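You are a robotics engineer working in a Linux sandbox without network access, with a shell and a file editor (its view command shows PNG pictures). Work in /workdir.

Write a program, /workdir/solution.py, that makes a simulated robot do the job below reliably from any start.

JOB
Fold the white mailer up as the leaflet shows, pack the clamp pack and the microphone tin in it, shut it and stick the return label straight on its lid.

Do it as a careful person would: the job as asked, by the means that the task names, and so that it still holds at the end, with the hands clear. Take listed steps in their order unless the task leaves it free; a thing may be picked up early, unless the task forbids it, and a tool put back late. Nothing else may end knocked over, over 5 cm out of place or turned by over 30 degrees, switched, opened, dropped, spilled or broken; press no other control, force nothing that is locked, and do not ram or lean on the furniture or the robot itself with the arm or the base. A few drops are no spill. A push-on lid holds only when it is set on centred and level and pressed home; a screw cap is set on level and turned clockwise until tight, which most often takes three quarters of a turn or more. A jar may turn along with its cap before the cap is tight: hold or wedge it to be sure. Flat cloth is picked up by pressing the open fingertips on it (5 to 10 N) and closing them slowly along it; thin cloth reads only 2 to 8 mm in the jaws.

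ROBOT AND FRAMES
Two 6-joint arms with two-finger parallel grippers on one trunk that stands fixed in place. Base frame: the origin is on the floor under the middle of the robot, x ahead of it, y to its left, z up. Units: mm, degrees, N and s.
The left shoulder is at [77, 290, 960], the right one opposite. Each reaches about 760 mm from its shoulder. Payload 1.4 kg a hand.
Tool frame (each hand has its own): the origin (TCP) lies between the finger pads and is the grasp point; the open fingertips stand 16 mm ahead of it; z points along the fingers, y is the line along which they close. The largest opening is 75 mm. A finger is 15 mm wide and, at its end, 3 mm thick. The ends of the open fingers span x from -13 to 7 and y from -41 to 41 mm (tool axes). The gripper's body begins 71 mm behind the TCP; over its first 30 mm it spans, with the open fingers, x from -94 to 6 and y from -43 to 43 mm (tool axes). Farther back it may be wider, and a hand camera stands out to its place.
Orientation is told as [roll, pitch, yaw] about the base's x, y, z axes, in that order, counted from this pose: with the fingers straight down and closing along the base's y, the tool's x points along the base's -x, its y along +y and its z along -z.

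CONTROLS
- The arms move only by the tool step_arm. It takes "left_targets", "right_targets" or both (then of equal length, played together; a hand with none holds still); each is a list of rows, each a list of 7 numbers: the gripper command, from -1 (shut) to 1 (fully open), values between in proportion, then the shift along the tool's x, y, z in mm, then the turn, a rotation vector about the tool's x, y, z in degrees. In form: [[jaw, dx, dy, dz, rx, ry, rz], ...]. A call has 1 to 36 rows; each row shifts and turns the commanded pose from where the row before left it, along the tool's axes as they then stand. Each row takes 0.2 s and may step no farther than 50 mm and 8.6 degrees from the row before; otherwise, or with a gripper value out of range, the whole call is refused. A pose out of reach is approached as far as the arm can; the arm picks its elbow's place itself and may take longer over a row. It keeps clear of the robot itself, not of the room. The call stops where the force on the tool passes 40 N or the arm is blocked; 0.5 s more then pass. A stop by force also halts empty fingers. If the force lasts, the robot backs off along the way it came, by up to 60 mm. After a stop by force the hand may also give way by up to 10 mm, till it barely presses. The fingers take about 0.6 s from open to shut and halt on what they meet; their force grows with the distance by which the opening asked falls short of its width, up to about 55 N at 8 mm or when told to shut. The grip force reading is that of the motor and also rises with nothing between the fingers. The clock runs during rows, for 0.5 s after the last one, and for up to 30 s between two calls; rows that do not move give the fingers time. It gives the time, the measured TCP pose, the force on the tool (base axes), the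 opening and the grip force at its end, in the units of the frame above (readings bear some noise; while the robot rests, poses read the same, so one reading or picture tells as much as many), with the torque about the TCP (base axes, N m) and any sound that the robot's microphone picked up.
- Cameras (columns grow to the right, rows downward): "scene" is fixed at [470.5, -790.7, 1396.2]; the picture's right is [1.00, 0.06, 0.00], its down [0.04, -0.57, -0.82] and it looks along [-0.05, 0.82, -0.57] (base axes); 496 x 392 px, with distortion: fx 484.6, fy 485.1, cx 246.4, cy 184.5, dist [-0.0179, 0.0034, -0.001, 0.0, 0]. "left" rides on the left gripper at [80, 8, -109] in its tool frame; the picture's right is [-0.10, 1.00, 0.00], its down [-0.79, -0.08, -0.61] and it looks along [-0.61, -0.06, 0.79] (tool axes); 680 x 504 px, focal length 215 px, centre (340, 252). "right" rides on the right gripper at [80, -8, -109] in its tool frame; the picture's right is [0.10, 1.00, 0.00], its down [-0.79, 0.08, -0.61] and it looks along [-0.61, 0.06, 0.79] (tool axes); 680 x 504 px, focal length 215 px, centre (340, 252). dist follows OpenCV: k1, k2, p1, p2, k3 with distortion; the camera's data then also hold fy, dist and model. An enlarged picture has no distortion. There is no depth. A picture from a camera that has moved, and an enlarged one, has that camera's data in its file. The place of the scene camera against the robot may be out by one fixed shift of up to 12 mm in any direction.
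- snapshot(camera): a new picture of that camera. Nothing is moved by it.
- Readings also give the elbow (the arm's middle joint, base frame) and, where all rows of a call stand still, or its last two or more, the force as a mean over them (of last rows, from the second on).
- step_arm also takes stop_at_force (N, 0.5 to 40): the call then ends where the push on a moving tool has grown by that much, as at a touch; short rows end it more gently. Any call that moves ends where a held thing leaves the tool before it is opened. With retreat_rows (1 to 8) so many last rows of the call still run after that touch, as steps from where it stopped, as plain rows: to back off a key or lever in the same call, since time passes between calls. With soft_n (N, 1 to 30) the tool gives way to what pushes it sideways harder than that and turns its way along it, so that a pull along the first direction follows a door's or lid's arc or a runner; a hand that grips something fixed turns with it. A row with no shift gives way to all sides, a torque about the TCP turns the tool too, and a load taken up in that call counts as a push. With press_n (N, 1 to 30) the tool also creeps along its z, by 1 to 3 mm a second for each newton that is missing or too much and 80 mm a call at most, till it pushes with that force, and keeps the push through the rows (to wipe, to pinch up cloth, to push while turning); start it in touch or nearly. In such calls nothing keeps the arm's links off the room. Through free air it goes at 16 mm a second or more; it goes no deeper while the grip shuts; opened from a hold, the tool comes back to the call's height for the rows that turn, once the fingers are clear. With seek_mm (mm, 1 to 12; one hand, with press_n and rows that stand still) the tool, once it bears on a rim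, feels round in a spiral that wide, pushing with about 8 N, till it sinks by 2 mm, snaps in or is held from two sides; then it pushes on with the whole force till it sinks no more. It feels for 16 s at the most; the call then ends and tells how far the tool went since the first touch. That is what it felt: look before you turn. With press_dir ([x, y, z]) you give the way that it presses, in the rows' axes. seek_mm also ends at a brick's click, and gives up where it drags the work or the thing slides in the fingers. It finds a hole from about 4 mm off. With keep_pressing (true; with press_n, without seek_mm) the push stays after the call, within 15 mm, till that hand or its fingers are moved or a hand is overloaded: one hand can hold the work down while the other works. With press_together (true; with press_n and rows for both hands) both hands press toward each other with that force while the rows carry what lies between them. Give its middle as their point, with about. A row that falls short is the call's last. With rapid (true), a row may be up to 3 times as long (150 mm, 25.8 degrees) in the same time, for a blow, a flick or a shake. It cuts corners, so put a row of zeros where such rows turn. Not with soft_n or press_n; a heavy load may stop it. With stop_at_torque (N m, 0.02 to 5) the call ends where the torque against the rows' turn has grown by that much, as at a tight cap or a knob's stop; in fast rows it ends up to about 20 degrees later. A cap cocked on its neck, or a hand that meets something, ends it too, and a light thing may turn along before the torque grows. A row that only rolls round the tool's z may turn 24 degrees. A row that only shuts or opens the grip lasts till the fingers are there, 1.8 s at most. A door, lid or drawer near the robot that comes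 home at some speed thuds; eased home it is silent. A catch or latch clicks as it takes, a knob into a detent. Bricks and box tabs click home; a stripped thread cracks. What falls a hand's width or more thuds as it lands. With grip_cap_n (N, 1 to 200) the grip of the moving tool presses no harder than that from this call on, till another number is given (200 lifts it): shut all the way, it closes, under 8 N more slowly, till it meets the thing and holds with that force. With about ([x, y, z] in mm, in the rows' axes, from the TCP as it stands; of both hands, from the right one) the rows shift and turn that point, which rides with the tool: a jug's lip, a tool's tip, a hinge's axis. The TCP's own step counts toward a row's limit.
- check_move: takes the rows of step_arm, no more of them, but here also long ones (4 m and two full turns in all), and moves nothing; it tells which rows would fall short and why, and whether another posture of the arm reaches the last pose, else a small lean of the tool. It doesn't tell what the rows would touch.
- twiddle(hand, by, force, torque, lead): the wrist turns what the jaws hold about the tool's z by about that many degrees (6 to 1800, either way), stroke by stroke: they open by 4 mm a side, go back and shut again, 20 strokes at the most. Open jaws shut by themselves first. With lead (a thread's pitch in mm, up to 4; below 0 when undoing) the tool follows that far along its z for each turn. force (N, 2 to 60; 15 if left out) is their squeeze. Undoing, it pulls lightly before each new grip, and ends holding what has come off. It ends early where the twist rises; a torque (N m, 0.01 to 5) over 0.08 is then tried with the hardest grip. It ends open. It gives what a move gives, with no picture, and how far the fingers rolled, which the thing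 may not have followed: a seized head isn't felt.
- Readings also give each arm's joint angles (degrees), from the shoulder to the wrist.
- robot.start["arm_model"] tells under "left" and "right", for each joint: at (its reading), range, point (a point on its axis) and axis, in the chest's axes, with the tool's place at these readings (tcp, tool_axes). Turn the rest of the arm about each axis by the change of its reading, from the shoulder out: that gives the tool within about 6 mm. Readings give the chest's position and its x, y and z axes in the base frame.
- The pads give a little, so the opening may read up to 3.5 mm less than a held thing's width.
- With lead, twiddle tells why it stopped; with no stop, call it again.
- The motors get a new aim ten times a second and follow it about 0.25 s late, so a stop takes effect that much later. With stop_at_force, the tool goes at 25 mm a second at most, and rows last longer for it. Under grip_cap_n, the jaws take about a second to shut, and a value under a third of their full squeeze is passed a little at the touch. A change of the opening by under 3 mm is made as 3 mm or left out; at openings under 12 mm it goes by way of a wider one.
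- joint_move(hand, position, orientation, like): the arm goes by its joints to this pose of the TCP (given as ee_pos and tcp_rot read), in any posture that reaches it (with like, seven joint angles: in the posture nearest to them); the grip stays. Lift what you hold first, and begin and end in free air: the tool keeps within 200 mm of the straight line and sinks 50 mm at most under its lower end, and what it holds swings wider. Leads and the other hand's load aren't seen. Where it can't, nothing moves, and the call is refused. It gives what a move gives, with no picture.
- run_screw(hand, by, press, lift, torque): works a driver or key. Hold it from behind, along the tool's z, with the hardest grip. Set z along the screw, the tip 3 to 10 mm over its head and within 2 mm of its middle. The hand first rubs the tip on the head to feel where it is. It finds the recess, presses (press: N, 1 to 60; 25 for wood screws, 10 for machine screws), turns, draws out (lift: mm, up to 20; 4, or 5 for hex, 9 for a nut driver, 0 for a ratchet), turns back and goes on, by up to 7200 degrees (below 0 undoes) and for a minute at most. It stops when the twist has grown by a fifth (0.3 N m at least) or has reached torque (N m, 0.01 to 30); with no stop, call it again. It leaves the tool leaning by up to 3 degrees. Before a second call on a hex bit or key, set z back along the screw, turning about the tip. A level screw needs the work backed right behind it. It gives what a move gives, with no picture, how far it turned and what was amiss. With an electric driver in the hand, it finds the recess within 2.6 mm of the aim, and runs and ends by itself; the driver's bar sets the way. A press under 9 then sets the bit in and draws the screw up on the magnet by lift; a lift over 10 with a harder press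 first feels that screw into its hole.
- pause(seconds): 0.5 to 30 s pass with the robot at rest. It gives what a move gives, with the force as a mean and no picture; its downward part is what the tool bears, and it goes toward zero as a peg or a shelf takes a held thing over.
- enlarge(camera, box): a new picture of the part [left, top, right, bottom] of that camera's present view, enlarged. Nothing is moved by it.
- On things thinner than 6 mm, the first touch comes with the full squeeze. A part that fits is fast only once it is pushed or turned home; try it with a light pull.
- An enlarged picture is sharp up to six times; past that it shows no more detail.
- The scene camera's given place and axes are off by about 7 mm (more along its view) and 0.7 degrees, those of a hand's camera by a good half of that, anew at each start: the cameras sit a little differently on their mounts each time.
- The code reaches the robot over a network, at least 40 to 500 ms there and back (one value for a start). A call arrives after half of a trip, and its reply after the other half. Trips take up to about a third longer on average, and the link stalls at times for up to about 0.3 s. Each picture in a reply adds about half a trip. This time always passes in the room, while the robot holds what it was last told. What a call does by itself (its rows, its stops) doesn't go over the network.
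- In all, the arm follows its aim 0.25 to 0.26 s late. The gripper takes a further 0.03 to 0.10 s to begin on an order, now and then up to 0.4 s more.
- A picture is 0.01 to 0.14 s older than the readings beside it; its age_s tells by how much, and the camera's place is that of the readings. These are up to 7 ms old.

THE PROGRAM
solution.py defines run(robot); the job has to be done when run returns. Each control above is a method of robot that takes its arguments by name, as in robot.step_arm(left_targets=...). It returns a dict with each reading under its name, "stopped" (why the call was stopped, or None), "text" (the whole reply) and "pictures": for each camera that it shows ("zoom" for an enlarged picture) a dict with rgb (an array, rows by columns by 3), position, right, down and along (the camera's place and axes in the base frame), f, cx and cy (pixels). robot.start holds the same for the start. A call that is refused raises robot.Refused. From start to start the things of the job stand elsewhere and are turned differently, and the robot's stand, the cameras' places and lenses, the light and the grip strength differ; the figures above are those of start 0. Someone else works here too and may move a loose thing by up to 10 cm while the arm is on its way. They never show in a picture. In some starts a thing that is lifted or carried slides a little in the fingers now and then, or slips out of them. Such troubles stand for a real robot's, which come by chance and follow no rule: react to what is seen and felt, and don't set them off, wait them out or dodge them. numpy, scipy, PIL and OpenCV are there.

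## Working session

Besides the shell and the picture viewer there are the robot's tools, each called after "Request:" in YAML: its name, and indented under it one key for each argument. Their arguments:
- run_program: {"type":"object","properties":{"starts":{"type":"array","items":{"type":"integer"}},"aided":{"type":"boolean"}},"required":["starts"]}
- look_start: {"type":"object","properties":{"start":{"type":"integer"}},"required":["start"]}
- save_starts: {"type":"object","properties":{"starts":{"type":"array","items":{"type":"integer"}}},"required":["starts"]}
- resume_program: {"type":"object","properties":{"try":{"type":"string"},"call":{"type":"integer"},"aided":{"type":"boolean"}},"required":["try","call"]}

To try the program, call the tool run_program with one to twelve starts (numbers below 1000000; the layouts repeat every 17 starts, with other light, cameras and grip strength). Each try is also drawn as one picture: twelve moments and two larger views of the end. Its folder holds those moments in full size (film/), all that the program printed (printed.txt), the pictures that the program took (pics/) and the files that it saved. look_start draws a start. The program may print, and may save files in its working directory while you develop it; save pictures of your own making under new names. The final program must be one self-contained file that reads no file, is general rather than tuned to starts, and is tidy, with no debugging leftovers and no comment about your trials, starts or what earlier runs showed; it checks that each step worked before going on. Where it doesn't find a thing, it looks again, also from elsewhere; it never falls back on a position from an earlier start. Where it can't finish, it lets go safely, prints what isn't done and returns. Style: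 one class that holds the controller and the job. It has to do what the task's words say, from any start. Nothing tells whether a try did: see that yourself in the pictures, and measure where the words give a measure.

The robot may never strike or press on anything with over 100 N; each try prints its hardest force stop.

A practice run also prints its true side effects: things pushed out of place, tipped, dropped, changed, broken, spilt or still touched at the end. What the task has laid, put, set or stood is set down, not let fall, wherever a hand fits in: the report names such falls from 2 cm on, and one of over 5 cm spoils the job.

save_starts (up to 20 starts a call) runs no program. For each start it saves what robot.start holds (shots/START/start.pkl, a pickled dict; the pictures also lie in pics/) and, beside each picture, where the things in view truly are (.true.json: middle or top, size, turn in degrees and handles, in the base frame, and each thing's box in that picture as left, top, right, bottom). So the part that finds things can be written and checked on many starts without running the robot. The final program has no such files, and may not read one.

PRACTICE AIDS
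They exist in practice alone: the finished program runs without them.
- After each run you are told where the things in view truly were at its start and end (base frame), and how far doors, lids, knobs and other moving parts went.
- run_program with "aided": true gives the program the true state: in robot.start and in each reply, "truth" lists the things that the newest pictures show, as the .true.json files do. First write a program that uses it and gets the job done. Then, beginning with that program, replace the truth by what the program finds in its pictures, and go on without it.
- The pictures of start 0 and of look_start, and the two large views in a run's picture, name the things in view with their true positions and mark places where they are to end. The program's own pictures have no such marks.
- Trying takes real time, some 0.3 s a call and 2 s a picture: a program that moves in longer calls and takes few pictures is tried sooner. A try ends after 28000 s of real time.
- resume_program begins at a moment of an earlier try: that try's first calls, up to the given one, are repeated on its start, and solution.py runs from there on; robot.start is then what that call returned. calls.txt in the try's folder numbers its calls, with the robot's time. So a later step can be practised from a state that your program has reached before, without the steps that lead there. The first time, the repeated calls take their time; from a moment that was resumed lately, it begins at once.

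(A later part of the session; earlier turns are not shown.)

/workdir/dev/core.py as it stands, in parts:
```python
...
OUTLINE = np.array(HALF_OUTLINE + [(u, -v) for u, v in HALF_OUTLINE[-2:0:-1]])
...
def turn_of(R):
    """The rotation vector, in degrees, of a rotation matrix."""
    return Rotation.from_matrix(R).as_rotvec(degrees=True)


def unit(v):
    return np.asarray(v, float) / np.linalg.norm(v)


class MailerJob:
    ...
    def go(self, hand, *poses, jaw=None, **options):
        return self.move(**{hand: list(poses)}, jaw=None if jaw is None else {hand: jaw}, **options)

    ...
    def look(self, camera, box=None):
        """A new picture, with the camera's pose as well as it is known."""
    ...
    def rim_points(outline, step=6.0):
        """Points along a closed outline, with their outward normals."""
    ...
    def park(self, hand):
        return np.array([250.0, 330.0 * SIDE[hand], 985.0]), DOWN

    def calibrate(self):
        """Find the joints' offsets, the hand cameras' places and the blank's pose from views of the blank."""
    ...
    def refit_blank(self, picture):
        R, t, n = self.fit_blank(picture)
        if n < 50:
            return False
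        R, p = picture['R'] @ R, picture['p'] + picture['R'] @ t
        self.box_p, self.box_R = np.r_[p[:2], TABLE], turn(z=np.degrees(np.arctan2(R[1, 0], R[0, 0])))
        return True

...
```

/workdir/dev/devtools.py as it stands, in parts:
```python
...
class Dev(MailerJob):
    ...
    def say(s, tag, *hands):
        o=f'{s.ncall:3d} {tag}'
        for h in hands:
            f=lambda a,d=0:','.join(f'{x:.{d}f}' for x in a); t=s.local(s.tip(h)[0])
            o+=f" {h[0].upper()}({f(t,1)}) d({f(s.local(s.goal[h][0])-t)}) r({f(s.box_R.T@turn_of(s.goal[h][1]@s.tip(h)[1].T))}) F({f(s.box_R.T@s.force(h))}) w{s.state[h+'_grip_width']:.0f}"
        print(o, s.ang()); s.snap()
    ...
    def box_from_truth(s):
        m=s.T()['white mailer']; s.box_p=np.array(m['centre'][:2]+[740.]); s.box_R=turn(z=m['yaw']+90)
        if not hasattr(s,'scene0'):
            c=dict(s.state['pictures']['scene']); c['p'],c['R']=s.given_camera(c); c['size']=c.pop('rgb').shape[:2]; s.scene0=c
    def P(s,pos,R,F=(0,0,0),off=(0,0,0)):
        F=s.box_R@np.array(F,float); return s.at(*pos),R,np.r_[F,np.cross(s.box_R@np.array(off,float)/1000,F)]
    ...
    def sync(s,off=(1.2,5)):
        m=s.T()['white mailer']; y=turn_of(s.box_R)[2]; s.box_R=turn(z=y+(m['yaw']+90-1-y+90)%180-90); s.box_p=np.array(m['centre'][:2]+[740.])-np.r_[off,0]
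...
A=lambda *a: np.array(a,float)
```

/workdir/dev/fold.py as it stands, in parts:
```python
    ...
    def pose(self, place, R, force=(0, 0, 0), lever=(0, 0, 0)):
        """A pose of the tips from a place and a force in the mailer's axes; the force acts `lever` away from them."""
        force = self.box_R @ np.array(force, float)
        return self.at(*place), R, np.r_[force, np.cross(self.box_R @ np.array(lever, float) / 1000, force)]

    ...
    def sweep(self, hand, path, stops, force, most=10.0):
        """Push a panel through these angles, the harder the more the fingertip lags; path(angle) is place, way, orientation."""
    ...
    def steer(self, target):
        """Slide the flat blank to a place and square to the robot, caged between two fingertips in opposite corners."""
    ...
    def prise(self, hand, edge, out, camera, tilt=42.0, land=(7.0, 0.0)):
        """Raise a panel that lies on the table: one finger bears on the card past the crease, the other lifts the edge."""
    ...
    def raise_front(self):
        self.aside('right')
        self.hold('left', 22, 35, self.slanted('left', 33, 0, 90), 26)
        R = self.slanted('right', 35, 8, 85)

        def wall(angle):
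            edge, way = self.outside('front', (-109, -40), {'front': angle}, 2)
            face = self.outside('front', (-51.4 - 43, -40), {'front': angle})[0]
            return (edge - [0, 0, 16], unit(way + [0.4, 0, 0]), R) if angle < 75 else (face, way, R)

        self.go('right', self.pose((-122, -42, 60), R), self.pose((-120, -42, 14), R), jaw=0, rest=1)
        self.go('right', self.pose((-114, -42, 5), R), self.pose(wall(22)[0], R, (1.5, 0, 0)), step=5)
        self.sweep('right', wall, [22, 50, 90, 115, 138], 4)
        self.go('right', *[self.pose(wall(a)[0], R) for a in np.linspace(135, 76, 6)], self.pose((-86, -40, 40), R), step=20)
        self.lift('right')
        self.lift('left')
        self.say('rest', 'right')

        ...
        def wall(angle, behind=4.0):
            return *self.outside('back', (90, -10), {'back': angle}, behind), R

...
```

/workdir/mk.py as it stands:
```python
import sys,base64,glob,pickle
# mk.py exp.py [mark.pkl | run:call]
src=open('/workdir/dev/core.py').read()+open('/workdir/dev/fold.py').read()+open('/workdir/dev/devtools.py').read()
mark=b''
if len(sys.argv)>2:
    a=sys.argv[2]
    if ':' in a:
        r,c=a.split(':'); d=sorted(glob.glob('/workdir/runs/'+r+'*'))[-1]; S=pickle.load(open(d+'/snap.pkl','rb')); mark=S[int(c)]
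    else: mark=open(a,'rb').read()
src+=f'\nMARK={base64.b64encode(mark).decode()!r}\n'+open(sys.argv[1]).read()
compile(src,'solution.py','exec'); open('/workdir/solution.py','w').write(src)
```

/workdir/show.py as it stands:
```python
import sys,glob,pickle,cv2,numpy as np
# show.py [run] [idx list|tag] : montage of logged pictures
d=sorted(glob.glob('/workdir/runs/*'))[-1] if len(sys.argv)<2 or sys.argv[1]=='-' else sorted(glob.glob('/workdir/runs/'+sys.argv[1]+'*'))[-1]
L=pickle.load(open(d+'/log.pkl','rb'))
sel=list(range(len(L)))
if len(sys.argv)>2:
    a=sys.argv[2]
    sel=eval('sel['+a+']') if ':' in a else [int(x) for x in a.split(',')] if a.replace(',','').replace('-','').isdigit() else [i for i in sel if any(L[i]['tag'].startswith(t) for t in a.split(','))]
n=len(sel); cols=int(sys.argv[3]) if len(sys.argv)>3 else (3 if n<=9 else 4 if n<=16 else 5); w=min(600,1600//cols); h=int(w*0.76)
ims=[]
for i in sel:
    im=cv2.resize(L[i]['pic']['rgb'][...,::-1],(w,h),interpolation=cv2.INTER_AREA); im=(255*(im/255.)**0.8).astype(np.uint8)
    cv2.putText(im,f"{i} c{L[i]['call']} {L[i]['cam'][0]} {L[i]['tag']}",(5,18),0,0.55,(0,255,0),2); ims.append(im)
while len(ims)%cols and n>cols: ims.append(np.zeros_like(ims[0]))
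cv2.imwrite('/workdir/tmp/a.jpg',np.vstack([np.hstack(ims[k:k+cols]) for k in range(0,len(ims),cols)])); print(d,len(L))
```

View /workdir/runs/054_start0/film.png

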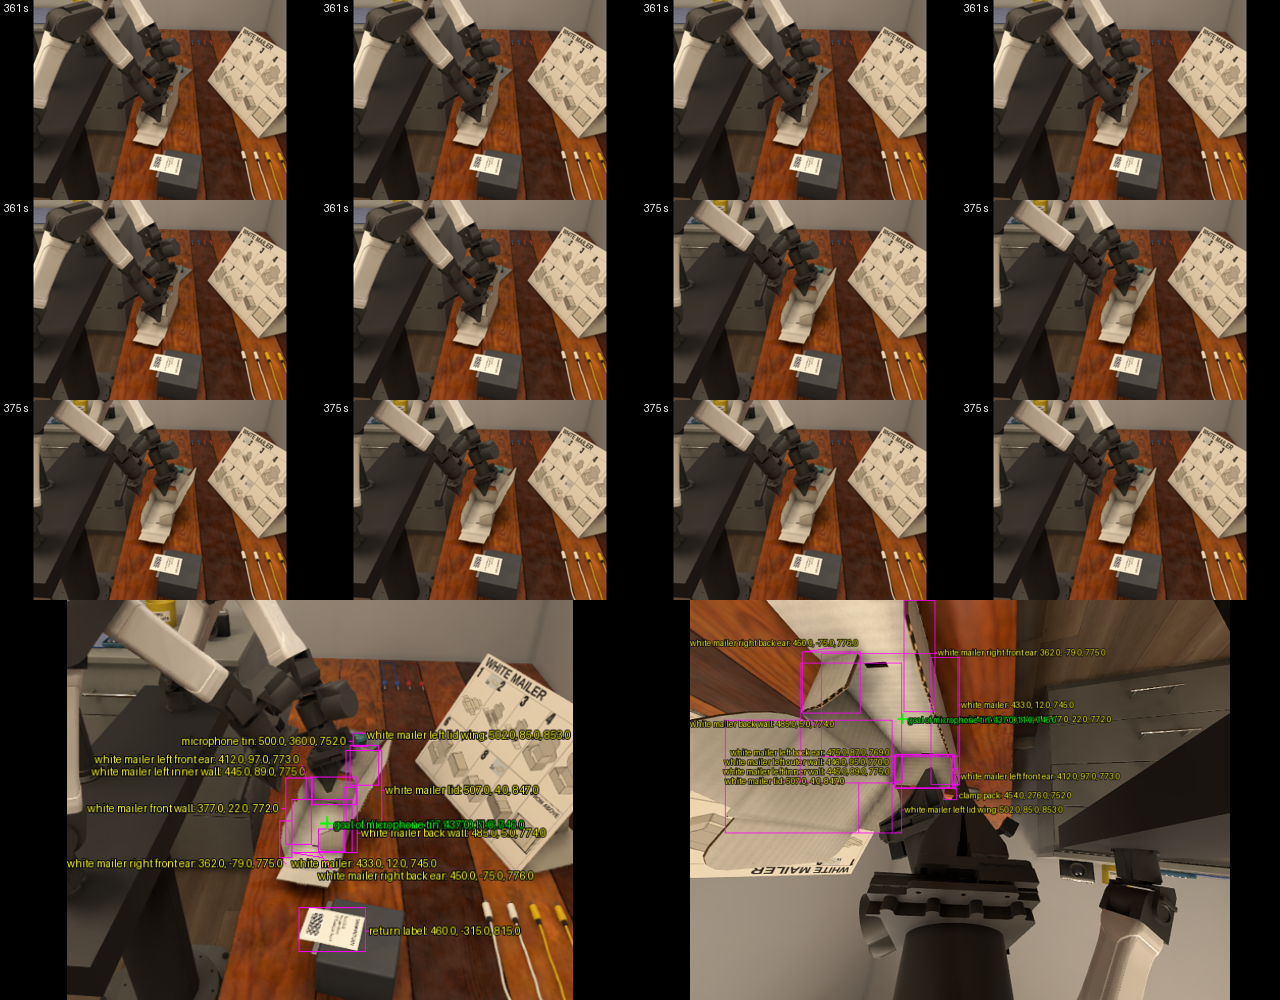

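```bash
cd /workdir; python3 show.py - 0: 1
```

```text
/workdir/runs/054_start0 1
```

```bash
cd /workdir; cat > tmp/lay.py <<'E'
import json,glob,numpy as np
for k in range(17):
    T={}
    for f in glob.glob(f'shots/{k}/pics/*.true.json'):
        d=json.load(open(f))
        for t in (d if isinstance(d,list) else d.get('things',d.get('truth'))): T[t['name']]=t
    m=T['white mailer']; c=np.array(m['centre'][:2]); y=np.radians(m['yaw']+90); R=np.array([[np.cos(y),-np.sin(y)],[np.sin(y),np.cos(y)]])
    o=f"{k:2d} box {c[0]:.0f},{c[1]:.0f} y{m['yaw']+90:.0f}"
    for n in ('loan tray','clamp pack','microphone tin','return label'):
        if n in T:
            t=T[n]; p=np.array(t['centre'][:2]); l=R.T@(p-c); o+=f" | {n[:4]} ({p[0]:.0f},{p[1]:.0f}) loc({l[0]:.0f},{l[1]:.0f}) y{(t['yaw']-m['yaw']-90+180)%360-180:.0f}"
    print(o, [n for n in T if 'mailer' not in n and n not in ('loan tray','clamp pack','microphone tin','return label')])
print(T['loan tray'],T['return label'],T['clamp pack'])
E
python3 tmp/lay.py; cat dev/e27.py; cat dev/e29.py; sed -n '/^def experiment/,$p' runs/042*/solution.py; grep -v '^ *!' runs/042*/printed.txt | cut -c1-170 | tail -22
```

```text
 0 box 432,-7 y-31 | loan (477,318) loc(-129,302) y2 | clam (454,276) loc(-127,254) y6 | micr (500,360) loc(-131,350) y2 | retu (460,-315) loc(183,-250) y-70 []
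 1 box 376,15 y-39 | loan (373,324) loc(-197,238) y148 | clam (419,340) loc(-171,280) y152 | micr (328,309) loc(-222,198) y148 | retu (355,-299) loc(181,-257) y-53 []
 2 box 449,70 y51 | loan (422,409) loc(246,234) y15 | clam (466,389) loc(259,188) y19 | micr (379,428) loc(234,280) y15 | retu (463,-249) loc(-239,-212) y-125 []
 3 box 450,-71 y17 | loan (509,262) loc(154,301) y-160 | clam (480,301) loc(137,347) y-156 | micr (538,224) loc(170,256) y-160 | retu (570,-364) loc(29,-315) y-120 []
 4 box 419,-56 y-23 | clam (552,277) loc(-8,358) y-117 | micr (608,199) loc(74,309) y-121 | retu (565,-445) loc(286,-301) y-53 []
 5 box 481,-60 y0 | loan (478,276) loc(-3,336) y-143 | clam (450,314) loc(-31,374) y-139 | micr (507,237) loc(26,297) y-143 | retu (531,-323) loc(50,-263) y-118 []
 6 box 460,-26 y36 | loan (362,262) loc(90,291) y47 | clam (410,256) loc(125,258) y51 | micr (315,269) loc(56,324) y47 | retu (437,-373) loc(-223,-267) y-119 []
 7 box 364,58 y-29 | clam (411,339) loc(-95,269) y-59 | micr (507,335) loc(-9,312) y-63 | retu (430,-322) loc(242,-300) y-59 []
 8 box 306,10 y5 | clam (387,330) loc(109,312) y-144 | micr (444,253) loc(159,230) y-148 | retu (311,-373) loc(-28,-382) y-116 []
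 9 box 403,-72 y55 | clam (454,357) loc(381,204) y150 | micr (489,268) loc(328,125) y146 | retu (431,-337) loc(-201,-175) y-153 []
10 box 249,96 y-15 | clam (449,230) loc(159,181) y12 | micr (461,325) loc(146,276) y8 | retu (330,-317) loc(185,-378) y-53 []
11 box 311,-13 y9 | clam (278,298) loc(16,312) y-64 | micr (361,347) loc(106,348) y-68 | retu (330,-316) loc(-29,-302) y-131 []
12 box 379,10 y35 | loan (404,361) loc(222,273) y18 | clam (442,332) loc(236,228) y22 | micr (366,389) loc(207,318) y18 | retu (355,-312) loc(-204,-250) y-131 []
13 box 373,-50 y-39 | clam (486,287) loc(-124,333) y132 | micr (390,289) loc(-200,274) y128 | retu (417,-395) loc(251,-240) y-30 []
14 box 469,3 y-17 | loan (445,334) loc(-120,310) y-12 | clam (422,292) loc(-129,263) y-8 | micr (469,376) loc(-109,357) y-12 | retu (557,-340) loc(184,-302) y-88 ['label feeder']
15 box 321,-58 y2 | clam (425,285) loc(116,339) y-143 | micr (480,207) loc(168,259) y-147 | retu (360,-398) loc(27,-341) y-77 []
16 box 272,2 y23 | loan (328,375) loc(197,321) y135 | clam (346,419) loc(231,355) y139 | micr (310,330) loc(163,287) y135 | retu (298,-301) loc(-94,-289) y-111 []
{'name': 'loan tray', 'centre': [328.0, 375.0, 744.0], 'size': [110.0, 200.0, 8.0], 'yaw': 158.0, 'tilt': 0, 'foot_top_z': [740.0, 748.0], 'box': [350, 108, 494, 222]} {'name': 'return label', 'centre': [298.0, -301.0, 815.0], 'size': [60.0, 85.0, 0.0], 'yaw': -88.0, 'tilt': 0, 'foot_top_z': [814.0, 816.0]} {'name': 'clamp pack', 'centre': [346.0, 419.0, 752.0], 'size': [56.0, 40.0, 17.0], 'yaw': 162.0, 'tilt': 0, 'foot_top_z': [744.0, 761.0], 'box': [426, 162, 471, 206]}
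def experiment(s):
    s.angle={}
    if MARK:
        s.steer(A(375,10,740))
        print(s.refit_blank(s.look('right')),s.box_p,turn_of(s.box_R)); s.say('at')
        s.go('left',s.park('left'))
        for k in range(3):
            if s.prise('right',(-109,-45),(-1,0),(0,-1),44): break
    s.say('prised'); s.sync(); s.raise_front(); s.angle['front']=68; s.aside('left'); s.sync(); s.sync_angles()
    s.raise_back(s.angle['front'])
    s.zoom(s.at(0,0,60),200,'back')
def experiment(s):
    s.angle={'front':68}
    s.box_p,s.box_R=A(362,5,740),turn(z=0); s.go('right',s.by_front(68,1),step=10,rest=1); s.sync()
    s.lift_back(68); s.sync()
    s.raise_back()
    s.zoom(s.at(0,0,60),200,'back')
def experiment(s):
    h='right'; R=s.slanted('right', 35, 8, 85); top=s.goal[h]
    W=lambda a: s.outside('front', (-51.4 - 43, -40), {'front': a})
    def release(tag):
        s.go(h,*[s.pose(W(a)[0],R) for a in np.linspace(135,72,6)],step=20,rest=1); s.say(tag,h)
    def again(top,last=146):
        s.go(h,*[s.pose(W(a)[0],R,4.5*W(a)[1]) for a in np.linspace(85,135,5)],*([top] if top else []),step=15,rest=1); s.say('max',h)
    s.state=s.robot.pause(seconds=25); s.say('held',h); release('rest1')
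    s.state=s.robot.pause(seconds=20); s.say('later',h)
    again(top); release('rest2')
    again(top); release('rest3')
    again((top[0],top[1],top[2]*1.45)); release('rest4')
120 held R(-17.8,-47.9,16.9) d(-5,3,10) r(1,1,1) F(-5,4,13) w0 F=159 B=47 LFe=-73 RFe=-73 Lt=1 Rt=1 Ri=15 |box 1,5,1 y1 t0
121 rest1 R(-67.5,-40.9,39.0) d(-1,1,2) r(0,-0,-0) F(4,3,-2) w0 F=95 B=47 lid=1 LFe=-41 RFe=-41 Lt=1 Rt=1 |box 1,5,1 y1 t0
122 later R(-68.5,-41.1,38.8) d(-0,1,2) r(0,-0,-0) F(1,1,-0) w0 F=95 B=47 lid=1 LFe=-41 RFe=-41 Lt=1 Rt=1 |box 1,5,1 y1 t0
123 max R(-7.3,-49.4,20.6) d(-15,5,6) r(2,4,2) F(-4,4,11) w0 F=159 B=47 LFe=-72 RFe=-72 Lt=1 Rt=1 Ri=15 |box 2,5,1 y1 t0
124 rest2 R(-68.8,-40.3,37.7) d(0,0,3) r(1,-0,-0) F(2,1,-0) w0 F=95 B=47 lid=1 LFe=-41 RFe=-41 Lt=1 Rt=1 |box 2,5,1 y1 t0
125 max R(-6.2,-48.5,20.5) d(-16,4,6) r(1,4,1) F(-3,4,11) w0 F=160 B=47 LFe=-75 RFe=-75 Lt=1 Rt=1 Ri=15 |box 2,5,1 y1 t0
126 rest3 R(-69.3,-40.6,38.6) d(1,1,3) r(0,-1,-0) F(1,2,-1) w0 F=96 B=47 lid=1 LFe=-42 RFe=-42 Lt=1 Rt=1 |box 2,5,1 y1 t0
127 max R(-5.9,-50.3,17.1) d(-17,6,9) r(2,4,1) F(-8,4,23) w0 F=162 B=47 LFe=-79 RFe=-79 Lt=1 Rt=1 Ri=15 |box 2,5,1 y1 t0
128 rest4 R(-67.7,-41.5,38.2) d(-1,1,3) r(0,-1,-0) F(3,1,-1) w0 F=96 B=47 lid=1 LFe=-44 RFe=-44 Lt=1 Rt=1 |box 2,5,1 y1 t0
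```

```bash
cd /workdir; sed -n '/^def experiment/,$p' runs/041*/solution.py; grep -v '^ *!' runs/041*/printed.txt | cut -c1-170 | tail -8; sed -n '/^def experiment/,$p' runs/04[4-5]*/solution.py | head -30; grep -l "calibrate()" dev/e*.py; cat dev/e9.py | head -30
```

```text
def experiment(s):
    h='left'; s.sync(); p,R=s.tip(h)[0],s.slanted(h,0,22)
    s.go(h,(p,R),jaw=0,rest=3); s.say('shut %.0fN'%s.state['left_grasp_force'],h)
    for f in (8,16,24):
        s.go(h,(p,R,-f*UP),rest=2); s.say('push %d'%f,h)
    s.zoom(s.at(0,70,30),80,'f')
    s.go(h,(p,R),rest=1); s.go(h,jaw=30,rest=3); s.say('open',h)
172 shut 41N L(-8.1,78.9,33.5) d(-3,-2,-1) r(-0,2,-0) F(-3,3,-0) w8 F=76 B=89 LFe=90 RFe=1 LBe=90 RBe=89 Lo=90 Ro=1 Lt=56 Rt=1 Li=123 |box 1,6,3 y0 t1
173 push 8 L(-9.4,79.6,31.2) d(-2,-2,1) r(-1,1,-0) F(-5,3,5) w8 F=76 B=89 LFe=90 RFe=1 LBe=90 RBe=89 Lo=90 Ro=1 Lt=57 Rt=1 Li=122 |box 1,6,2 y0 t1
174 push 16 L(-11.4,80.4,29.9) d(0,-3,3) r(-1,0,-0) F(-2,2,12) w8 F=77 B=89 LFe=90 RFe=1 LBe=90 RBe=89 Lo=90 Ro=1 Lt=57 Rt=1 Li=122 |box 1,6,2 y0 t1
175 push 24 L(-13.2,81.4,28.1) d(2,-4,4) r(-1,0,-0) F(-2,1,20) w8 F=77 B=89 LFe=90 RFe=1 LBe=90 RBe=89 Lo=90 Ro=1 Lt=58 Rt=1 Li=122 |box 1,6,2 y0 t0
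178 open L(-6.5,79.9,32.4) d(-5,-3,0) r(-0,1,-1) F(-2,-0,1) w28 F=78 B=89 LFe=89 RFe=1 LBe=89 RBe=87 Lo=89 Ro=1 Lt=46 Rt=1 Li=111 |box 2,8,1 y-1 t0
def experiment(s):
    s.angle={}
    if MARK:
        s.steer(A(375,10,740))
        print(s.refit_blank(s.look('right')),s.box_p,turn_of(s.box_R)); s.say('at')
        s.go('left',s.park('left'))
        for k in range(3):
            if s.prise('right',(-109,-45),(-1,0),(0,-1),44): break
    s.say('prised'); s.sync(); s.raise_front(); s.angle['front']=68; s.aside('left'); s.sync(); s.sync_angles()
    s.raise_back(s.angle['front'])
    s.zoom(s.at(0,0,60),200,'back')
import numpy as np
import cv2
from scipy.optimize import least_squares
from scipy.spatial.transform import Rotation

HANDS = ('left', 'right')
SIDE = {'left': 1, 'right': -1}
JOINTS = [0, 1, 3, 4, 5, 6]
DOWN = np.diag([-1.0, 1.0, -1.0])
TIP = np.array([1.0, 0.0, 16.0])
STIFFNESS = np.array([80.0, 80.0, 80.0, 10.0, 10.0, 10.0])
TABLE = 740.0
CARD = 3.0
OPEN = 75.0
HALF_OUTLINE = [(260.3, 0), (260.3, 46), (258.8, 53.5), (254, 61.2), (246.5, 66.1), (239, 67.6), (210, 67.6), (209.5, 73.1),
                (202.5, 73.2), (185.5, 120.4), (154.2, 120.4), (141.4, 112.6), (130.8, 104.6), (122.1, 96.1), (116, 87.3),
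                (113, 80.2), (107, 81.3), (105.6, 102.7), (91.3, 127.6), (59.2, 127.7), (55, 123.6), (53.3, 123.6), (53.3, 141.4),
                (49.1, 141.8), (45.9, 202.5), (10.3, 202.5), (7.8, 205.6), (-7.8, 205.6), (-10.3, 202.5), (-45.9, 202.5),
                (-49.1, 141.8), (-53.3, 141.4), (-53.3, 123.6), (-55, 123.6), (-59.2, 127.7), (-91.3, 127.6), (-105.6, 102.7),
dev/e4.py
dev/e6.py
def experiment(s):
    lean,jaw=15,30
    R={h:s.facing([0.15,-SIDE[h]*sd(lean),-cd(lean)],A(-1,0,0)) for h in HANDS}
    def both(v,z,u=-25,**k):
        P={}
        for h in HANDS:
            y=R[h][:,1]; o=y*jaw/2*np.sign(y@s.box_R[:,1])*-SIDE[h]
            P[h]=[(s.at(u,SIDE[h]*v,z)+o,R[h])]
        s.move(**P,jaw={h:jaw for h in HANDS},**k)
    both(212,120); both(212,20,rest=1)
    s.say('above',*HANDS)
    both(212,-6,step=4); s.say('down',*HANDS)
    both(195,-4,step=4); s.say('in',*HANDS)
    both(172,-4,step=4); s.say('push',*HANDS)
    s.zoom(s.at(0,0,20),260,'push')
    for v,z in ((172,5),(172,12),(170,20),(165,30),(155,45),(140,55)):
        both(v,z,step=4); s.say(f'z{z}',*HANDS)
    s.zoom(s.at(0,0,20),260,'up')
    both(230,55,step=10,rest=2); s.say('off',*HANDS)
    s.zoom(s.at(0,0,20),260,'off')
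```

```bash
cd /workdir
cat > tmp/tgt.py <<'E'
import json,glob,numpy as np,cv2
exec(open('dev/core.py').read())
out=[]
for k in range(17):
    T={}
    for f in glob.glob(f'shots/{k}/pics/*.true.json'):
        d=json.load(open(f))
        for t in (d if isinstance(d,list) else d.get('things',d.get('truth'))): T[t['name']]=t
    m=T['white mailer']; a,b=np.array(T['clamp pack']['centre'][:2]),np.array(T['microphone tin']['centre'][:2])
    c=(a+b)/2; e=unit(b-a); n=np.array([-e[1],e[0]]); tray=np.array([c+100*i*e+55*j*n for i,j in((1,1),(1,-1),(-1,-1),(-1,1))])
    L=T['return label']; y=np.radians(L['yaw']+90); e=np.array([np.cos(y),np.sin(y)]); n=np.array([-e[1],e[0]]); c=np.array(L['centre'][:2])+41*e
    feed=np.array([c+59*i*e+60*j*n for i,j in((1,1),(1,-1),(-1,-1),(-1,1))])
    x=np.clip(m['centre'][0],345,375); P=MailerJob.rim_points(OUTLINE)[0]
    def clr(poly,y): return min(-cv2.pointPolygonTest(poly.astype(np.float32),(float(p[0]+x),float(p[1]+y)),True) for p in P[::3])
    ys=np.arange(-100,120,5); S=[min(clr(tray,y),clr(feed,y),45)-abs(y)*0.05 for y in ys]; y=ys[np.argmax(S)]
    print(k,m['centre'][:2],x,y,'tray %.0f feeder %.0f'%(clr(tray,y),clr(feed,y)),'feeder x %.0f..%.0f ymax %.0f'%(feed[:,0].min(),feed[:,0].max(),feed[:,1].max()),'tray x %.0f..%.0f ymin %.0f'%(tray[:,0].min(),tray[:,0].max(),tray[:,1].min()))
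    out.append((int(x),int(y)))
print(out)
E
python3 tmp/tgt.py
```

```text
0 [432.0, -7.0] 375.0 -15 tray 47 feeder 57 feeder x 431..570 ymax -253 tray x 381..573 ymin 204
1 [376.0, 15.0] 375.0 5 tray 43 feeder 41 feeder x 335..457 ymax -238 tray x 261..486 ymin 240
2 [449.0, 70.0] 375.0 50 tray 93 feeder 48 feeder x 429..576 ymax -164 tray x 309..536 ymin 317
3 [450.0, -71.0] 375.0 -15 tray 48 feeder 167 feeder x 539..681 ymax -301 tray x 405..613 ymin 150
4 [419.0, -56.0] 375.0 -20 tray 46 feeder 209 feeder x 533..677 ymax -363 tray x 477..683 ymin 125
5 [481.0, -60.0] 375.0 -10 tray 47 feeder 131 feeder x 487..647 ymax -262 tray x 375..582 ymin 162
6 [460.0, -26.0] 375.0 -50 tray 48 feeder 63 feeder x 412..544 ymax -301 tray x 256..469 ymin 194
7 [364.0, 58.0] 364.0 0 tray 82 feeder 61 feeder x 410..532 ymax -259 tray x 357..561 ymin 278
8 [306.0, 10.0] 345.0 -35 tray 45 feeder 73 feeder x 273..426 ymax -311 tray x 312..519 ymin 178
9 [403.0, -72.0] 375.0 -20 tray 45 feeder 54 feeder x 405..538 ymax -275 tray x 384..559 ymin 199
10 [249.0, 96.0] 345.0 -20 tray 9 feeder 9 feeder x 291..445 ymax -224 tray x 388..522 ymin 171
11 [311.0, -13.0] 345.0 -5 tray 45 feeder 50 feeder x 283..447 ymax -256 tray x 205..434 ymin 224
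12 [379.0, 10.0] 375.0 0 tray 68 feeder 49 feeder x 331..461 ymax -250 tray x 291..517 ymin 256
13 [373.0, -50.0] 373.0 -15 tray 46 feeder 109 feeder x 379..532 ymax -303 tray x 337..539 ymin 231
14 [469.0, 3.0] 375.0 -15 tray 45 feeder 142 feeder x 524..669 ymax -277 tray x 349..542 ymin 220
15 [321.0, -58.0] 345.0 -35 tray 47 feeder 90 feeder x 327..472 ymax -314 tray x 350..555 ymin 133
16 [272.0, 2.0] 345.0 10 tray 52 feeder 46 feeder x 278..400 ymax -238 tray x 240..416 ymin 261
[(375, -15), (375, 5), (375, 50), (375, -15), (375, -20), (375, -10), (375, -50), (364, 0), (345, -35), (375, -20), (345, -20), (345, -5), (375, 0), (373, -15), (375, -15), (345, -35), (345, 10)]
```

```bash
cd /workdir; python3 - <<'E'
s=open('dev/fold.py').read()
s=s.replace("""        self.sweep('right', wall, [22, 50, 90, 115, 138], 4)
""","""        self.sweep('right', wall, [22, 50, 90, 115, 138], 4)
        for f in (14, 22, 26):
            self.go('right', self.pose(wall(146)[0], R, (0.38 * f, 0, -f)), rest=8)
            self.say('flat %d' % f, 'right')
""").replace("""np.linspace(135, 76, 6)], self.pose((-86, -40, 40), R), step=20)""","""np.linspace(135, 76, 6)], step=20)""")
open('dev/fold.py','w').write(s)
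s=open('dev/devtools.py').read()
s=s.replace("    def P(s,pos","""    def target(s):
        L=[(432,-7),(376,15),(449,70),(450,-71),(419,-56),(481,-60),(460,-26),(364,58),(306,10),(403,-72),(249,96),(311,-13),(379,10),(373,-50),(469,3),(321,-58),(272,2)]
        G=[(375,-15),(375,5),(375,50),(375,-15),(375,-20),(375,-10),(375,-50),(364,0),(345,-35),(375,-20),(345,-20),(345,-5),(375,0),(373,-15),(375,-15),(345,-35),(345,10)]
        k=np.linalg.norm(np.array(L)-s.box_p[:2],axis=1).argmin(); return A(*G[k],740)
    def P(s,pos""")
open('dev/devtools.py','w').write(s)
E
cat > dev/e32.py <<'E'
def experiment(s):
    s.angle={}
    s.box_from_truth(); t=s.target(); s.calibrate()
    s.steer(t)
    print(s.refit_blank(s.look('right')),s.box_p-t,turn_of(s.box_R)); s.say('at')
    s.go('left',s.park('left'))
    for k in range(3):
        if s.prise('right',(-109,-45),(-1,0),(0,-1),44): break
    s.say('prised'); s.sync(); s.raise_front()
E
python3 mk.py dev/e32.py
```

```text
(no output)
```

Request:
run_program:
  starts: [1,2,10,13]
  aided: true

```text
start 1: the program ran to its end; ended at 5 s after 3 calls; force stops 0; side effects: none; picture: runs/055_start1/film.png
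truly, at the start (base frame, mm): white mailer middle [376.0, 15.0, 741.0], turned -129.0 degrees; clamp pack middle [419.0, 340.0, 752.0], turned 113.0 degrees; white mailer inside top [379.0, 13.0, 743.0], turned -129.0 degrees; microphone tin middle [328.0, 309.0, 752.0], turned 109.0 degrees; return label middle [355.0, -299.0, 815.0], turned -92.0 degrees; white mailer right outer wall middle [305.0, -72.0, 741.0], turned to -0.0 degrees (shut 90.0, open 0.0); white mailer right wall top middle [285.0, -97.0, 741.0], turned to -0.0 degrees (shut 90.0, open 0.0); white mailer right front ear middle [250.0, -15.0, 741.0], turned to -0.0 degrees (shut 90.0, open 0.0); white mailer right inner wall middle [266.0, -121.0, 741.0], turned to -0.0 degrees (shut 90.0, open 0.0); loan tray middle [373.0, 324.0, 744.0], turned 109.0 degrees; white mailer right back ear middle [372.0, -114.0, 741.0], turned to 0.0 degrees (shut 90.0, open 0.0); white mailer front wall middle [314.0, 65.0, 741.0], turned to 0.0 degrees (shut 90.0, open 0.0); white mailer left front ear middle [379.0, 144.0, 741.0], turned to -0.0 degrees (shut 90.0, open 0.0); white mailer back wall middle [438.0, -35.0, 741.0], turned to -0.0 degrees (shut 90.0, open 0.0); white mailer left inner wall middle [486.0, 151.0, 741.0], turned to -0.0 degrees (shut 90.0, open 0.0); white mailer left wall top middle [466.0, 127.0, 741.0], turned to -0.0 degrees (shut 90.0, open 0.0)
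truly, at the end (base frame, mm): white mailer middle [376.0, 15.0, 741.0], turned -129.0 degrees; clamp pack middle [419.0, 340.0, 752.0], turned 113.0 degrees; white mailer inside top [379.0, 13.0, 743.0], turned -129.0 degrees; microphone tin middle [328.0, 309.0, 752.0], turned 109.0 degrees; return label middle [355.0, -299.0, 815.0], turned -92.0 degrees; white mailer front wall middle [314.0, 65.0, 741.0], turned to 0.0 degrees (shut 90.0, open 0.0); white mailer left front ear middle [379.0, 144.0, 741.0], turned to -0.0 degrees (shut 90.0, open 0.0); white mailer left outer wall middle [446.0, 102.0, 741.0], turned to -0.0 degrees (shut 90.0, open 0.0); white mailer left wall top middle [466.0, 127.0, 741.0], turned to -0.0 degrees (shut 90.0, open 0.0); white mailer back wall middle [438.0, -35.0, 741.0], turned to -0.0 degrees (shut 90.0, open 0.0); white mailer left back ear middle [501.0, 45.0, 741.0], turned to 0.0 degrees (shut 90.0, open 0.0); white mailer left inner wall middle [486.0, 151.0, 741.0], turned to -0.0 degrees (shut 90.0, open 0.0); white mailer right front ear middle [250.0, -15.0, 741.0], turned to -0.0 degrees (shut 90.0, open 0.0); white mailer right outer wall middle [305.0, -72.0, 741.0], turned to -0.0 degrees (shut 90.0, open 0.0); white mailer right wall top middle [285.0, -97.0, 741.0], turned to -0.0 degrees (shut 90.0, open 0.0); white mailer right inner wall middle [266.0, -121.0, 741.0], turned to -0.0 degrees (shut 90.0, open 0.0)
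truly, parts that move: white mailer right outer wall turns from 90 (shut) to 0 (open) degrees: -0 at the start, -0 to -0 on the way, -0 at the end; white mailer right wall top turns from 90 (shut) to 0 (open) degrees: -0 at the start, -0 to -0 on the way, -0 at the end; white mailer right front ear turns from 90 (shut) to 0 (open) degrees: -0 at the start, -0 to -0 on the way, -0 at the end; white mailer right inner wall turns from 90 (shut) to 0 (open) degrees: -0 at the start, -0 to -0 on the way, -0 at the end; white mailer right back ear turns from 90 (shut) to 0 (open) degrees: 0 at the start, 0 to 0 on the way, 0 at the end; white mailer front wall turns from 90 (shut) to 0 (open) degrees: 0 at the start, 0 to 0 on the way, 0 at the end; white mailer left front ear turns from 90 (shut) to 0 (open) degrees: -0 at the start, -0 to -0 on the way, -0 at the end; white mailer back wall turns from 90 (shut) to 0 (open) degrees: -0 at the start, -0 to -0 on the way, -0 at the end
   ! 3 left hand out of reach, approached as far as the arm can: row 8 (row 8: the arm would meet the other arm; short by 6.0 mm and 7.0 degrees)
  3 ABORT L(-39.7,47.2,120.8) d(0,0,0) r(0,0,0) F(6,3,0) w0 R(-46.2,-120.4,201.9) d(1,4,-0) r(1,-0,-0) F(-1,-1,0) w75  |box 0,0,1 y0 t0
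ERR out of reach ['experiment:713', 'calibrate:348', 'go:203', 'move:649']

start 2: the program ran to its end; ended at 7 s after 5 calls; force stops 0; side effects: none; picture: runs/055_start2/film.png
truly, at the start (base frame, mm): white mailer middle [449.0, 70.0, 741.0], turned -39.0 degrees; clamp pack middle [466.0, 389.0, 752.0], turned 70.0 degrees; white mailer inside top [451.0, 73.0, 743.0], turned -39.0 degrees; microphone tin middle [379.0, 428.0, 752.0], turned 66.0 degrees; return label middle [463.0, -249.0, 815.0], turned -74.0 degrees; white mailer left inner wall middle [313.0, 180.0, 741.0], turned to -0.0 degrees (shut 90.0, open 0.0); white mailer left wall top middle [337.0, 161.0, 741.0], turned to -0.0 degrees (shut 90.0, open 0.0); white mailer left outer wall middle [362.0, 140.0, 741.0], turned to -0.0 degrees (shut 90.0, open 0.0); white mailer left back ear middle [419.0, 195.0, 741.0], turned to 0.0 degrees (shut 90.0, open 0.0); white mailer left front ear middle [320.0, 73.0, 741.0], turned to -0.0 degrees (shut 90.0, open 0.0); white mailer front wall middle [398.0, 8.0, 741.0], turned to 0.0 degrees (shut 90.0, open 0.0); white mailer left lid wing middle [477.0, 252.0, 741.0], turned to 0.0 degrees (shut 90.0, open 0.0); white mailer back wall middle [499.0, 132.0, 741.0], turned to -0.0 degrees (shut 90.0, open 0.0); white mailer right front ear middle [479.0, -56.0, 741.0], turned to -0.0 degrees (shut 90.0, open 0.0); loan tray middle [422.0, 409.0, 744.0], turned 66.0 degrees; white mailer lid middle [549.0, 193.0, 741.0], turned to -0.0 degrees (shut 90.0, open 0.0)
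truly, at the end (base frame, mm): white mailer middle [449.0, 70.0, 741.0], turned -39.0 degrees; clamp pack middle [466.0, 389.0, 752.0], turned 70.0 degrees; white mailer inside top [451.0, 73.0, 743.0], turned -39.0 degrees; microphone tin middle [379.0, 428.0, 752.0], turned 66.0 degrees; return label middle [463.0, -249.0, 815.0], turned -74.0 degrees; white mailer back wall middle [499.0, 132.0, 741.0], turned to -0.0 degrees (shut 90.0, open 0.0); white mailer left outer wall middle [362.0, 140.0, 741.0], turned to -0.0 degrees (shut 90.0, open 0.0); white mailer left back ear middle [419.0, 195.0, 741.0], turned to 0.0 degrees (shut 90.0, open 0.0); white mailer front wall middle [398.0, 8.0, 741.0], turned to 0.0 degrees (shut 90.0, open 0.0); white mailer left wall top middle [337.0, 161.0, 741.0], turned to -0.0 degrees (shut 90.0, open 0.0); white mailer right back ear middle [578.0, 66.0, 741.0], turned to 0.0 degrees (shut 90.0, open 0.0); white mailer lid middle [549.0, 193.0, 741.0], turned to -0.0 degrees (shut 90.0, open 0.0); white mailer left front ear middle [320.0, 73.0, 741.0], turned to -0.0 degrees (shut 90.0, open 0.0); white mailer right outer wall middle [536.0, -1.0, 741.0], turned to -0.0 degrees (shut 90.0, open 0.0); white mailer left lid wing middle [477.0, 252.0, 741.0], turned to 0.0 degrees (shut 90.0, open 0.0); white mailer left inner wall middle [313.0, 180.0, 741.0], turned to -0.0 degrees (shut 90.0, open 0.0)
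truly, parts that move: white mailer left inner wall turns from 90 (shut) to 0 (open) degrees: -0 at the start, -0 to -0 on the way, -0 at the end; white mailer left wall top turns from 90 (shut) to 0 (open) degrees: -0 at the start, -0 to -0 on the way, -0 at the end; white mailer left outer wall turns from 90 (shut) to 0 (open) degrees: -0 at the start, -0 to -0 on the way, -0 at the end; white mailer left back ear turns from 90 (shut) to 0 (open) degrees: 0 at the start, 0 to 0 on the way, 0 at the end; white mailer left front ear turns from 90 (shut) to 0 (open) degrees: -0 at the start, -0 to -0 on the way, -0 at the end; white mailer front wall turns from 90 (shut) to 0 (open) degrees: 0 at the start, 0 to 0 on the way, 0 at the end; white mailer left lid wing turns from 90 (shut) to 0 (open) degrees: 0 at the start, 0 to 0 on the way, 0 at the end; white mailer back wall turns from 90 (shut) to 0 (open) degrees: -0 at the start, -0 to -0 on the way, -0 at the end
   ! 5 left hand out of reach, approached as far as the arm can: row 2 (row 2: the arm would meet the other arm; short by 4.0 mm and 5.0 degrees)
  5 ABORT L(23.3,10.0,114.2) d(0,0,0) r(0,0,0) F(-1,7,-0) w0 R(-177.1,86.0,201.9) d(-0,0,0) r(0,0,-0) F(-1,-0,-0) w75  |box 0,0,1 y0 t0
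ERR out of reach ['experiment:713', 'calibrate:348', 'go:203', 'move:649']

start 10: the program ran to its end; ended at 10 s after 7 calls; force stops 0; side effects: none; picture: runs/055_start10/film.png
truly, at the start (base frame, mm): white mailer middle [249.0, 96.0, 741.0], turned -105.0 degrees; clamp pack middle [449.0, 230.0, 752.0], turned -3.0 degrees; white mailer inside top [253.0, 95.0, 743.0], turned -105.0 degrees; microphone tin middle [461.0, 325.0, 752.0], turned -7.0 degrees; return label middle [330.0, -317.0, 815.0], turned -68.0 degrees; white mailer right back ear middle [299.0, -23.0, 741.0], turned to 0.0 degrees (shut 90.0, open 0.0); white mailer right outer wall middle [221.0, -13.0, 741.0], turned to -0.0 degrees (shut 90.0, open 0.0); white mailer right wall top middle [213.0, -43.0, 741.0], turned to -0.0 degrees (shut 90.0, open 0.0); white mailer right inner wall middle [205.0, -73.0, 741.0], turned to -0.0 degrees (shut 90.0, open 0.0); white mailer right lid wing middle [379.0, -34.0, 741.0], turned to 0.0 degrees (shut 90.0, open 0.0); white mailer back wall middle [326.0, 76.0, 741.0], turned to -0.0 degrees (shut 90.0, open 0.0); white mailer left wall top middle [285.0, 235.0, 741.0], turned to -0.0 degrees (shut 90.0, open 0.0); white mailer right front ear middle [147.0, 17.0, 741.0], turned to -0.0 degrees (shut 90.0, open 0.0); white mailer left inner wall middle [293.0, 265.0, 741.0], turned to -0.0 degrees (shut 90.0, open 0.0); white mailer left outer wall middle [277.0, 204.0, 741.0], turned to -0.0 degrees (shut 90.0, open 0.0); white mailer left back ear middle [351.0, 175.0, 741.0], turned to 0.0 degrees (shut 90.0, open 0.0)
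truly, at the end (base frame, mm): white mailer middle [249.0, 96.0, 741.0], turned -105.0 degrees; clamp pack middle [449.0, 230.0, 752.0], turned -3.0 degrees; white mailer inside top [253.0, 95.0, 743.0], turned -105.0 degrees; microphone tin middle [461.0, 325.0, 752.0], turned -7.0 degrees; return label middle [330.0, -317.0, 815.0], turned -68.0 degrees; white mailer left outer wall middle [277.0, 204.0, 741.0], turned to -0.0 degrees (shut 90.0, open 0.0); white mailer front wall middle [172.0, 116.0, 741.0], turned to 0.0 degrees (shut 90.0, open 0.0); white mailer left front ear middle [199.0, 215.0, 741.0], turned to -0.0 degrees (shut 90.0, open 0.0); white mailer left wall top middle [285.0, 235.0, 741.0], turned to -0.0 degrees (shut 90.0, open 0.0); white mailer back wall middle [326.0, 76.0, 741.0], turned to -0.0 degrees (shut 90.0, open 0.0); white mailer left back ear middle [351.0, 175.0, 741.0], turned to 0.0 degrees (shut 90.0, open 0.0); white mailer left inner wall middle [293.0, 265.0, 741.0], turned to -0.0 degrees (shut 90.0, open 0.0); white mailer right outer wall middle [221.0, -13.0, 741.0], turned to -0.0 degrees (shut 90.0, open 0.0); white mailer right front ear middle [147.0, 17.0, 741.0], turned to -0.0 degrees (shut 90.0, open 0.0); white mailer right back ear middle [299.0, -23.0, 741.0], turned to 0.0 degrees (shut 90.0, open 0.0); white mailer lid middle [402.0, 56.0, 741.0], turned to -0.0 degrees (shut 90.0, open 0.0)
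truly, parts that move: white mailer right back ear turns from 90 (shut) to 0 (open) degrees: 0 at the start, 0 to 0 on the way, 0 at the end; white mailer right outer wall turns from 90 (shut) to 0 (open) degrees: -0 at the start, -0 to -0 on the way, -0 at the end; white mailer right wall top turns from 90 (shut) to 0 (open) degrees: -0 at the start, -0 to -0 on the way, -0 at the end; white mailer right inner wall turns from 90 (shut) to 0 (open) degrees: -0 at the start, -0 to -0 on the way, -0 at the end; white mailer right lid wing turns from 90 (shut) to 0 (open) degrees: 0 at the start, 0 to 0 on the way, 0 at the end; white mailer back wall turns from 90 (shut) to 0 (open) degrees: -0 at the start, -0 to -0 on the way, -0 at the end; white mailer left wall top turns from 90 (shut) to 0 (open) degrees: -0 at the start, -0 to -0 on the way, -0 at the end; white mailer right front ear turns from 90 (shut) to 0 (open) degrees: -0 at the start, -0 to -0 on the way, -0 at the end
   ! 7 left hand out of reach, approached as far as the arm can: row 4 (row 4: the arm would meet the other arm; short by 1.0 mm and 3.0 degrees)
  7 ABORT L(-14.2,51.4,94.6) d(0,0,0) r(0,0,0) F(-2,2,-0) w0 R(54.7,-121.0,201.0) d(-0,0,0) r(0,0,0) F(-0,-0,-0) w75  |box 0,0,1 y0 t0
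ERR out of reach ['experiment:713', 'calibrate:348', 'go:203', 'move:649']

start 13: the program ran to its end; ended at 4 s after 3 calls; force stops 0; side effects: none; picture: runs/055_start13/film.png
truly, at the start (base frame, mm): white mailer middle [373.0, -50.0, 741.0], turned -129.0 degrees; clamp pack middle [486.0, 287.0, 752.0], turned 93.0 degrees; white mailer inside top [377.0, -53.0, 743.0], turned -129.0 degrees; microphone tin middle [390.0, 289.0, 752.0], turned 89.0 degrees; return label middle [417.0, -395.0, 815.0], turned -69.0 degrees; white mailer right outer wall middle [303.0, -137.0, 741.0], turned to -0.0 degrees (shut 90.0, open 0.0); white mailer right wall top middle [282.0, -162.0, 741.0], turned to -0.0 degrees (shut 90.0, open 0.0); white mailer left front ear middle [377.0, 79.0, 741.0], turned to -0.0 degrees (shut 90.0, open 0.0); white mailer right front ear middle [248.0, -80.0, 741.0], turned to -0.0 degrees (shut 90.0, open 0.0); white mailer right back ear middle [370.0, -179.0, 741.0], turned to 0.0 degrees (shut 90.0, open 0.0); white mailer right inner wall middle [263.0, -186.0, 741.0], turned to -0.0 degrees (shut 90.0, open 0.0); white mailer front wall middle [312.0, 0.0, 741.0], turned to 0.0 degrees (shut 90.0, open 0.0); white mailer back wall middle [436.0, -101.0, 741.0], turned to -0.0 degrees (shut 90.0, open 0.0); white mailer left outer wall middle [444.0, 36.0, 741.0], turned to -0.0 degrees (shut 90.0, open 0.0); white mailer left wall top middle [464.0, 61.0, 741.0], turned to -0.0 degrees (shut 90.0, open 0.0); white mailer right lid wing middle [438.0, -223.0, 741.0], turned to 0.0 degrees (shut 90.0, open 0.0)
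truly, at the end (base frame, mm): white mailer middle [373.0, -50.0, 741.0], turned -129.0 degrees; clamp pack middle [486.0, 287.0, 752.0], turned 93.0 degrees; white mailer inside top [377.0, -53.0, 743.0], turned -129.0 degrees; microphone tin middle [390.0, 289.0, 752.0], turned 89.0 degrees; return label middle [417.0, -395.0, 815.0], turned -69.0 degrees; white mailer left front ear middle [377.0, 79.0, 741.0], turned to -0.0 degrees (shut 90.0, open 0.0); white mailer front wall middle [312.0, 0.0, 741.0], turned to 0.0 degrees (shut 90.0, open 0.0); white mailer left outer wall middle [444.0, 36.0, 741.0], turned to -0.0 degrees (shut 90.0, open 0.0); white mailer left wall top middle [464.0, 61.0, 741.0], turned to -0.0 degrees (shut 90.0, open 0.0); white mailer left inner wall middle [484.0, 85.0, 741.0], turned to -0.0 degrees (shut 90.0, open 0.0); white mailer left back ear middle [499.0, -21.0, 741.0], turned to 0.0 degrees (shut 90.0, open 0.0); white mailer back wall middle [436.0, -101.0, 741.0], turned to -0.0 degrees (shut 90.0, open 0.0); white mailer right front ear middle [248.0, -80.0, 741.0], turned to -0.0 degrees (shut 90.0, open 0.0); white mailer right outer wall middle [303.0, -137.0, 741.0], turned to -0.0 degrees (shut 90.0, open 0.0); white mailer right wall top middle [282.0, -162.0, 741.0], turned to -0.0 degrees (shut 90.0, open 0.0); white mailer right back ear middle [370.0, -179.0, 741.0], turned to 0.0 degrees (shut 90.0, open 0.0)
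truly, parts that move: white mailer right outer wall turns from 90 (shut) to 0 (open) degrees: -0 at the start, -0 to -0 on the way, -0 at the end; white mailer right wall top turns from 90 (shut) to 0 (open) degrees: -0 at the start, -0 to -0 on the way, -0 at the end; white mailer left front ear turns from 90 (shut) to 0 (open) degrees: -0 at the start, -0 to -0 on the way, -0 at the end; white mailer right front ear turns from 90 (shut) to 0 (open) degrees: -0 at the start, -0 to -0 on the way, -0 at the end; white mailer right back ear turns from 90 (shut) to 0 (open) degrees: 0 at the start, 0 to 0 on the way, 0 at the end; white mailer right inner wall turns from 90 (shut) to 0 (open) degrees: -0 at the start, -0 to -0 on the way, -0 at the end; white mailer front wall turns from 90 (shut) to 0 (open) degrees: 0 at the start, 0 to 0 on the way, 0 at the end; white mailer back wall turns from 90 (shut) to 0 (open) degrees: -0 at the start, -0 to -0 on the way, -0 at the end
   ! 3 left hand out of reach, approached as far as the arm can: row 4 (row 4: the arm would meet the other arm; short by 5.0 mm and 7.0 degrees)
  3 ABORT L(-59.1,52.8,124.9) d(0,0,0) r(0,0,0) F(1,0,0) w0 R(-6.5,-90.8,201.2) d(0,0,0) r(0,0,0) F(1,0,-1) w75  |box 0,0,1 y0 t0
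ERR out of reach ['experiment:713', 'calibrate:348', 'go:203', 'move:649']
```

```bash
cd /workdir; sed -i 's/t=s.target(); s.calibrate()/t=s.target(); s.move([s.park("left")],[s.park("right")],step=40); s.calibrate()/' dev/e32.py; python3 mk.py dev/e32.py
```

```text
(no output)
```

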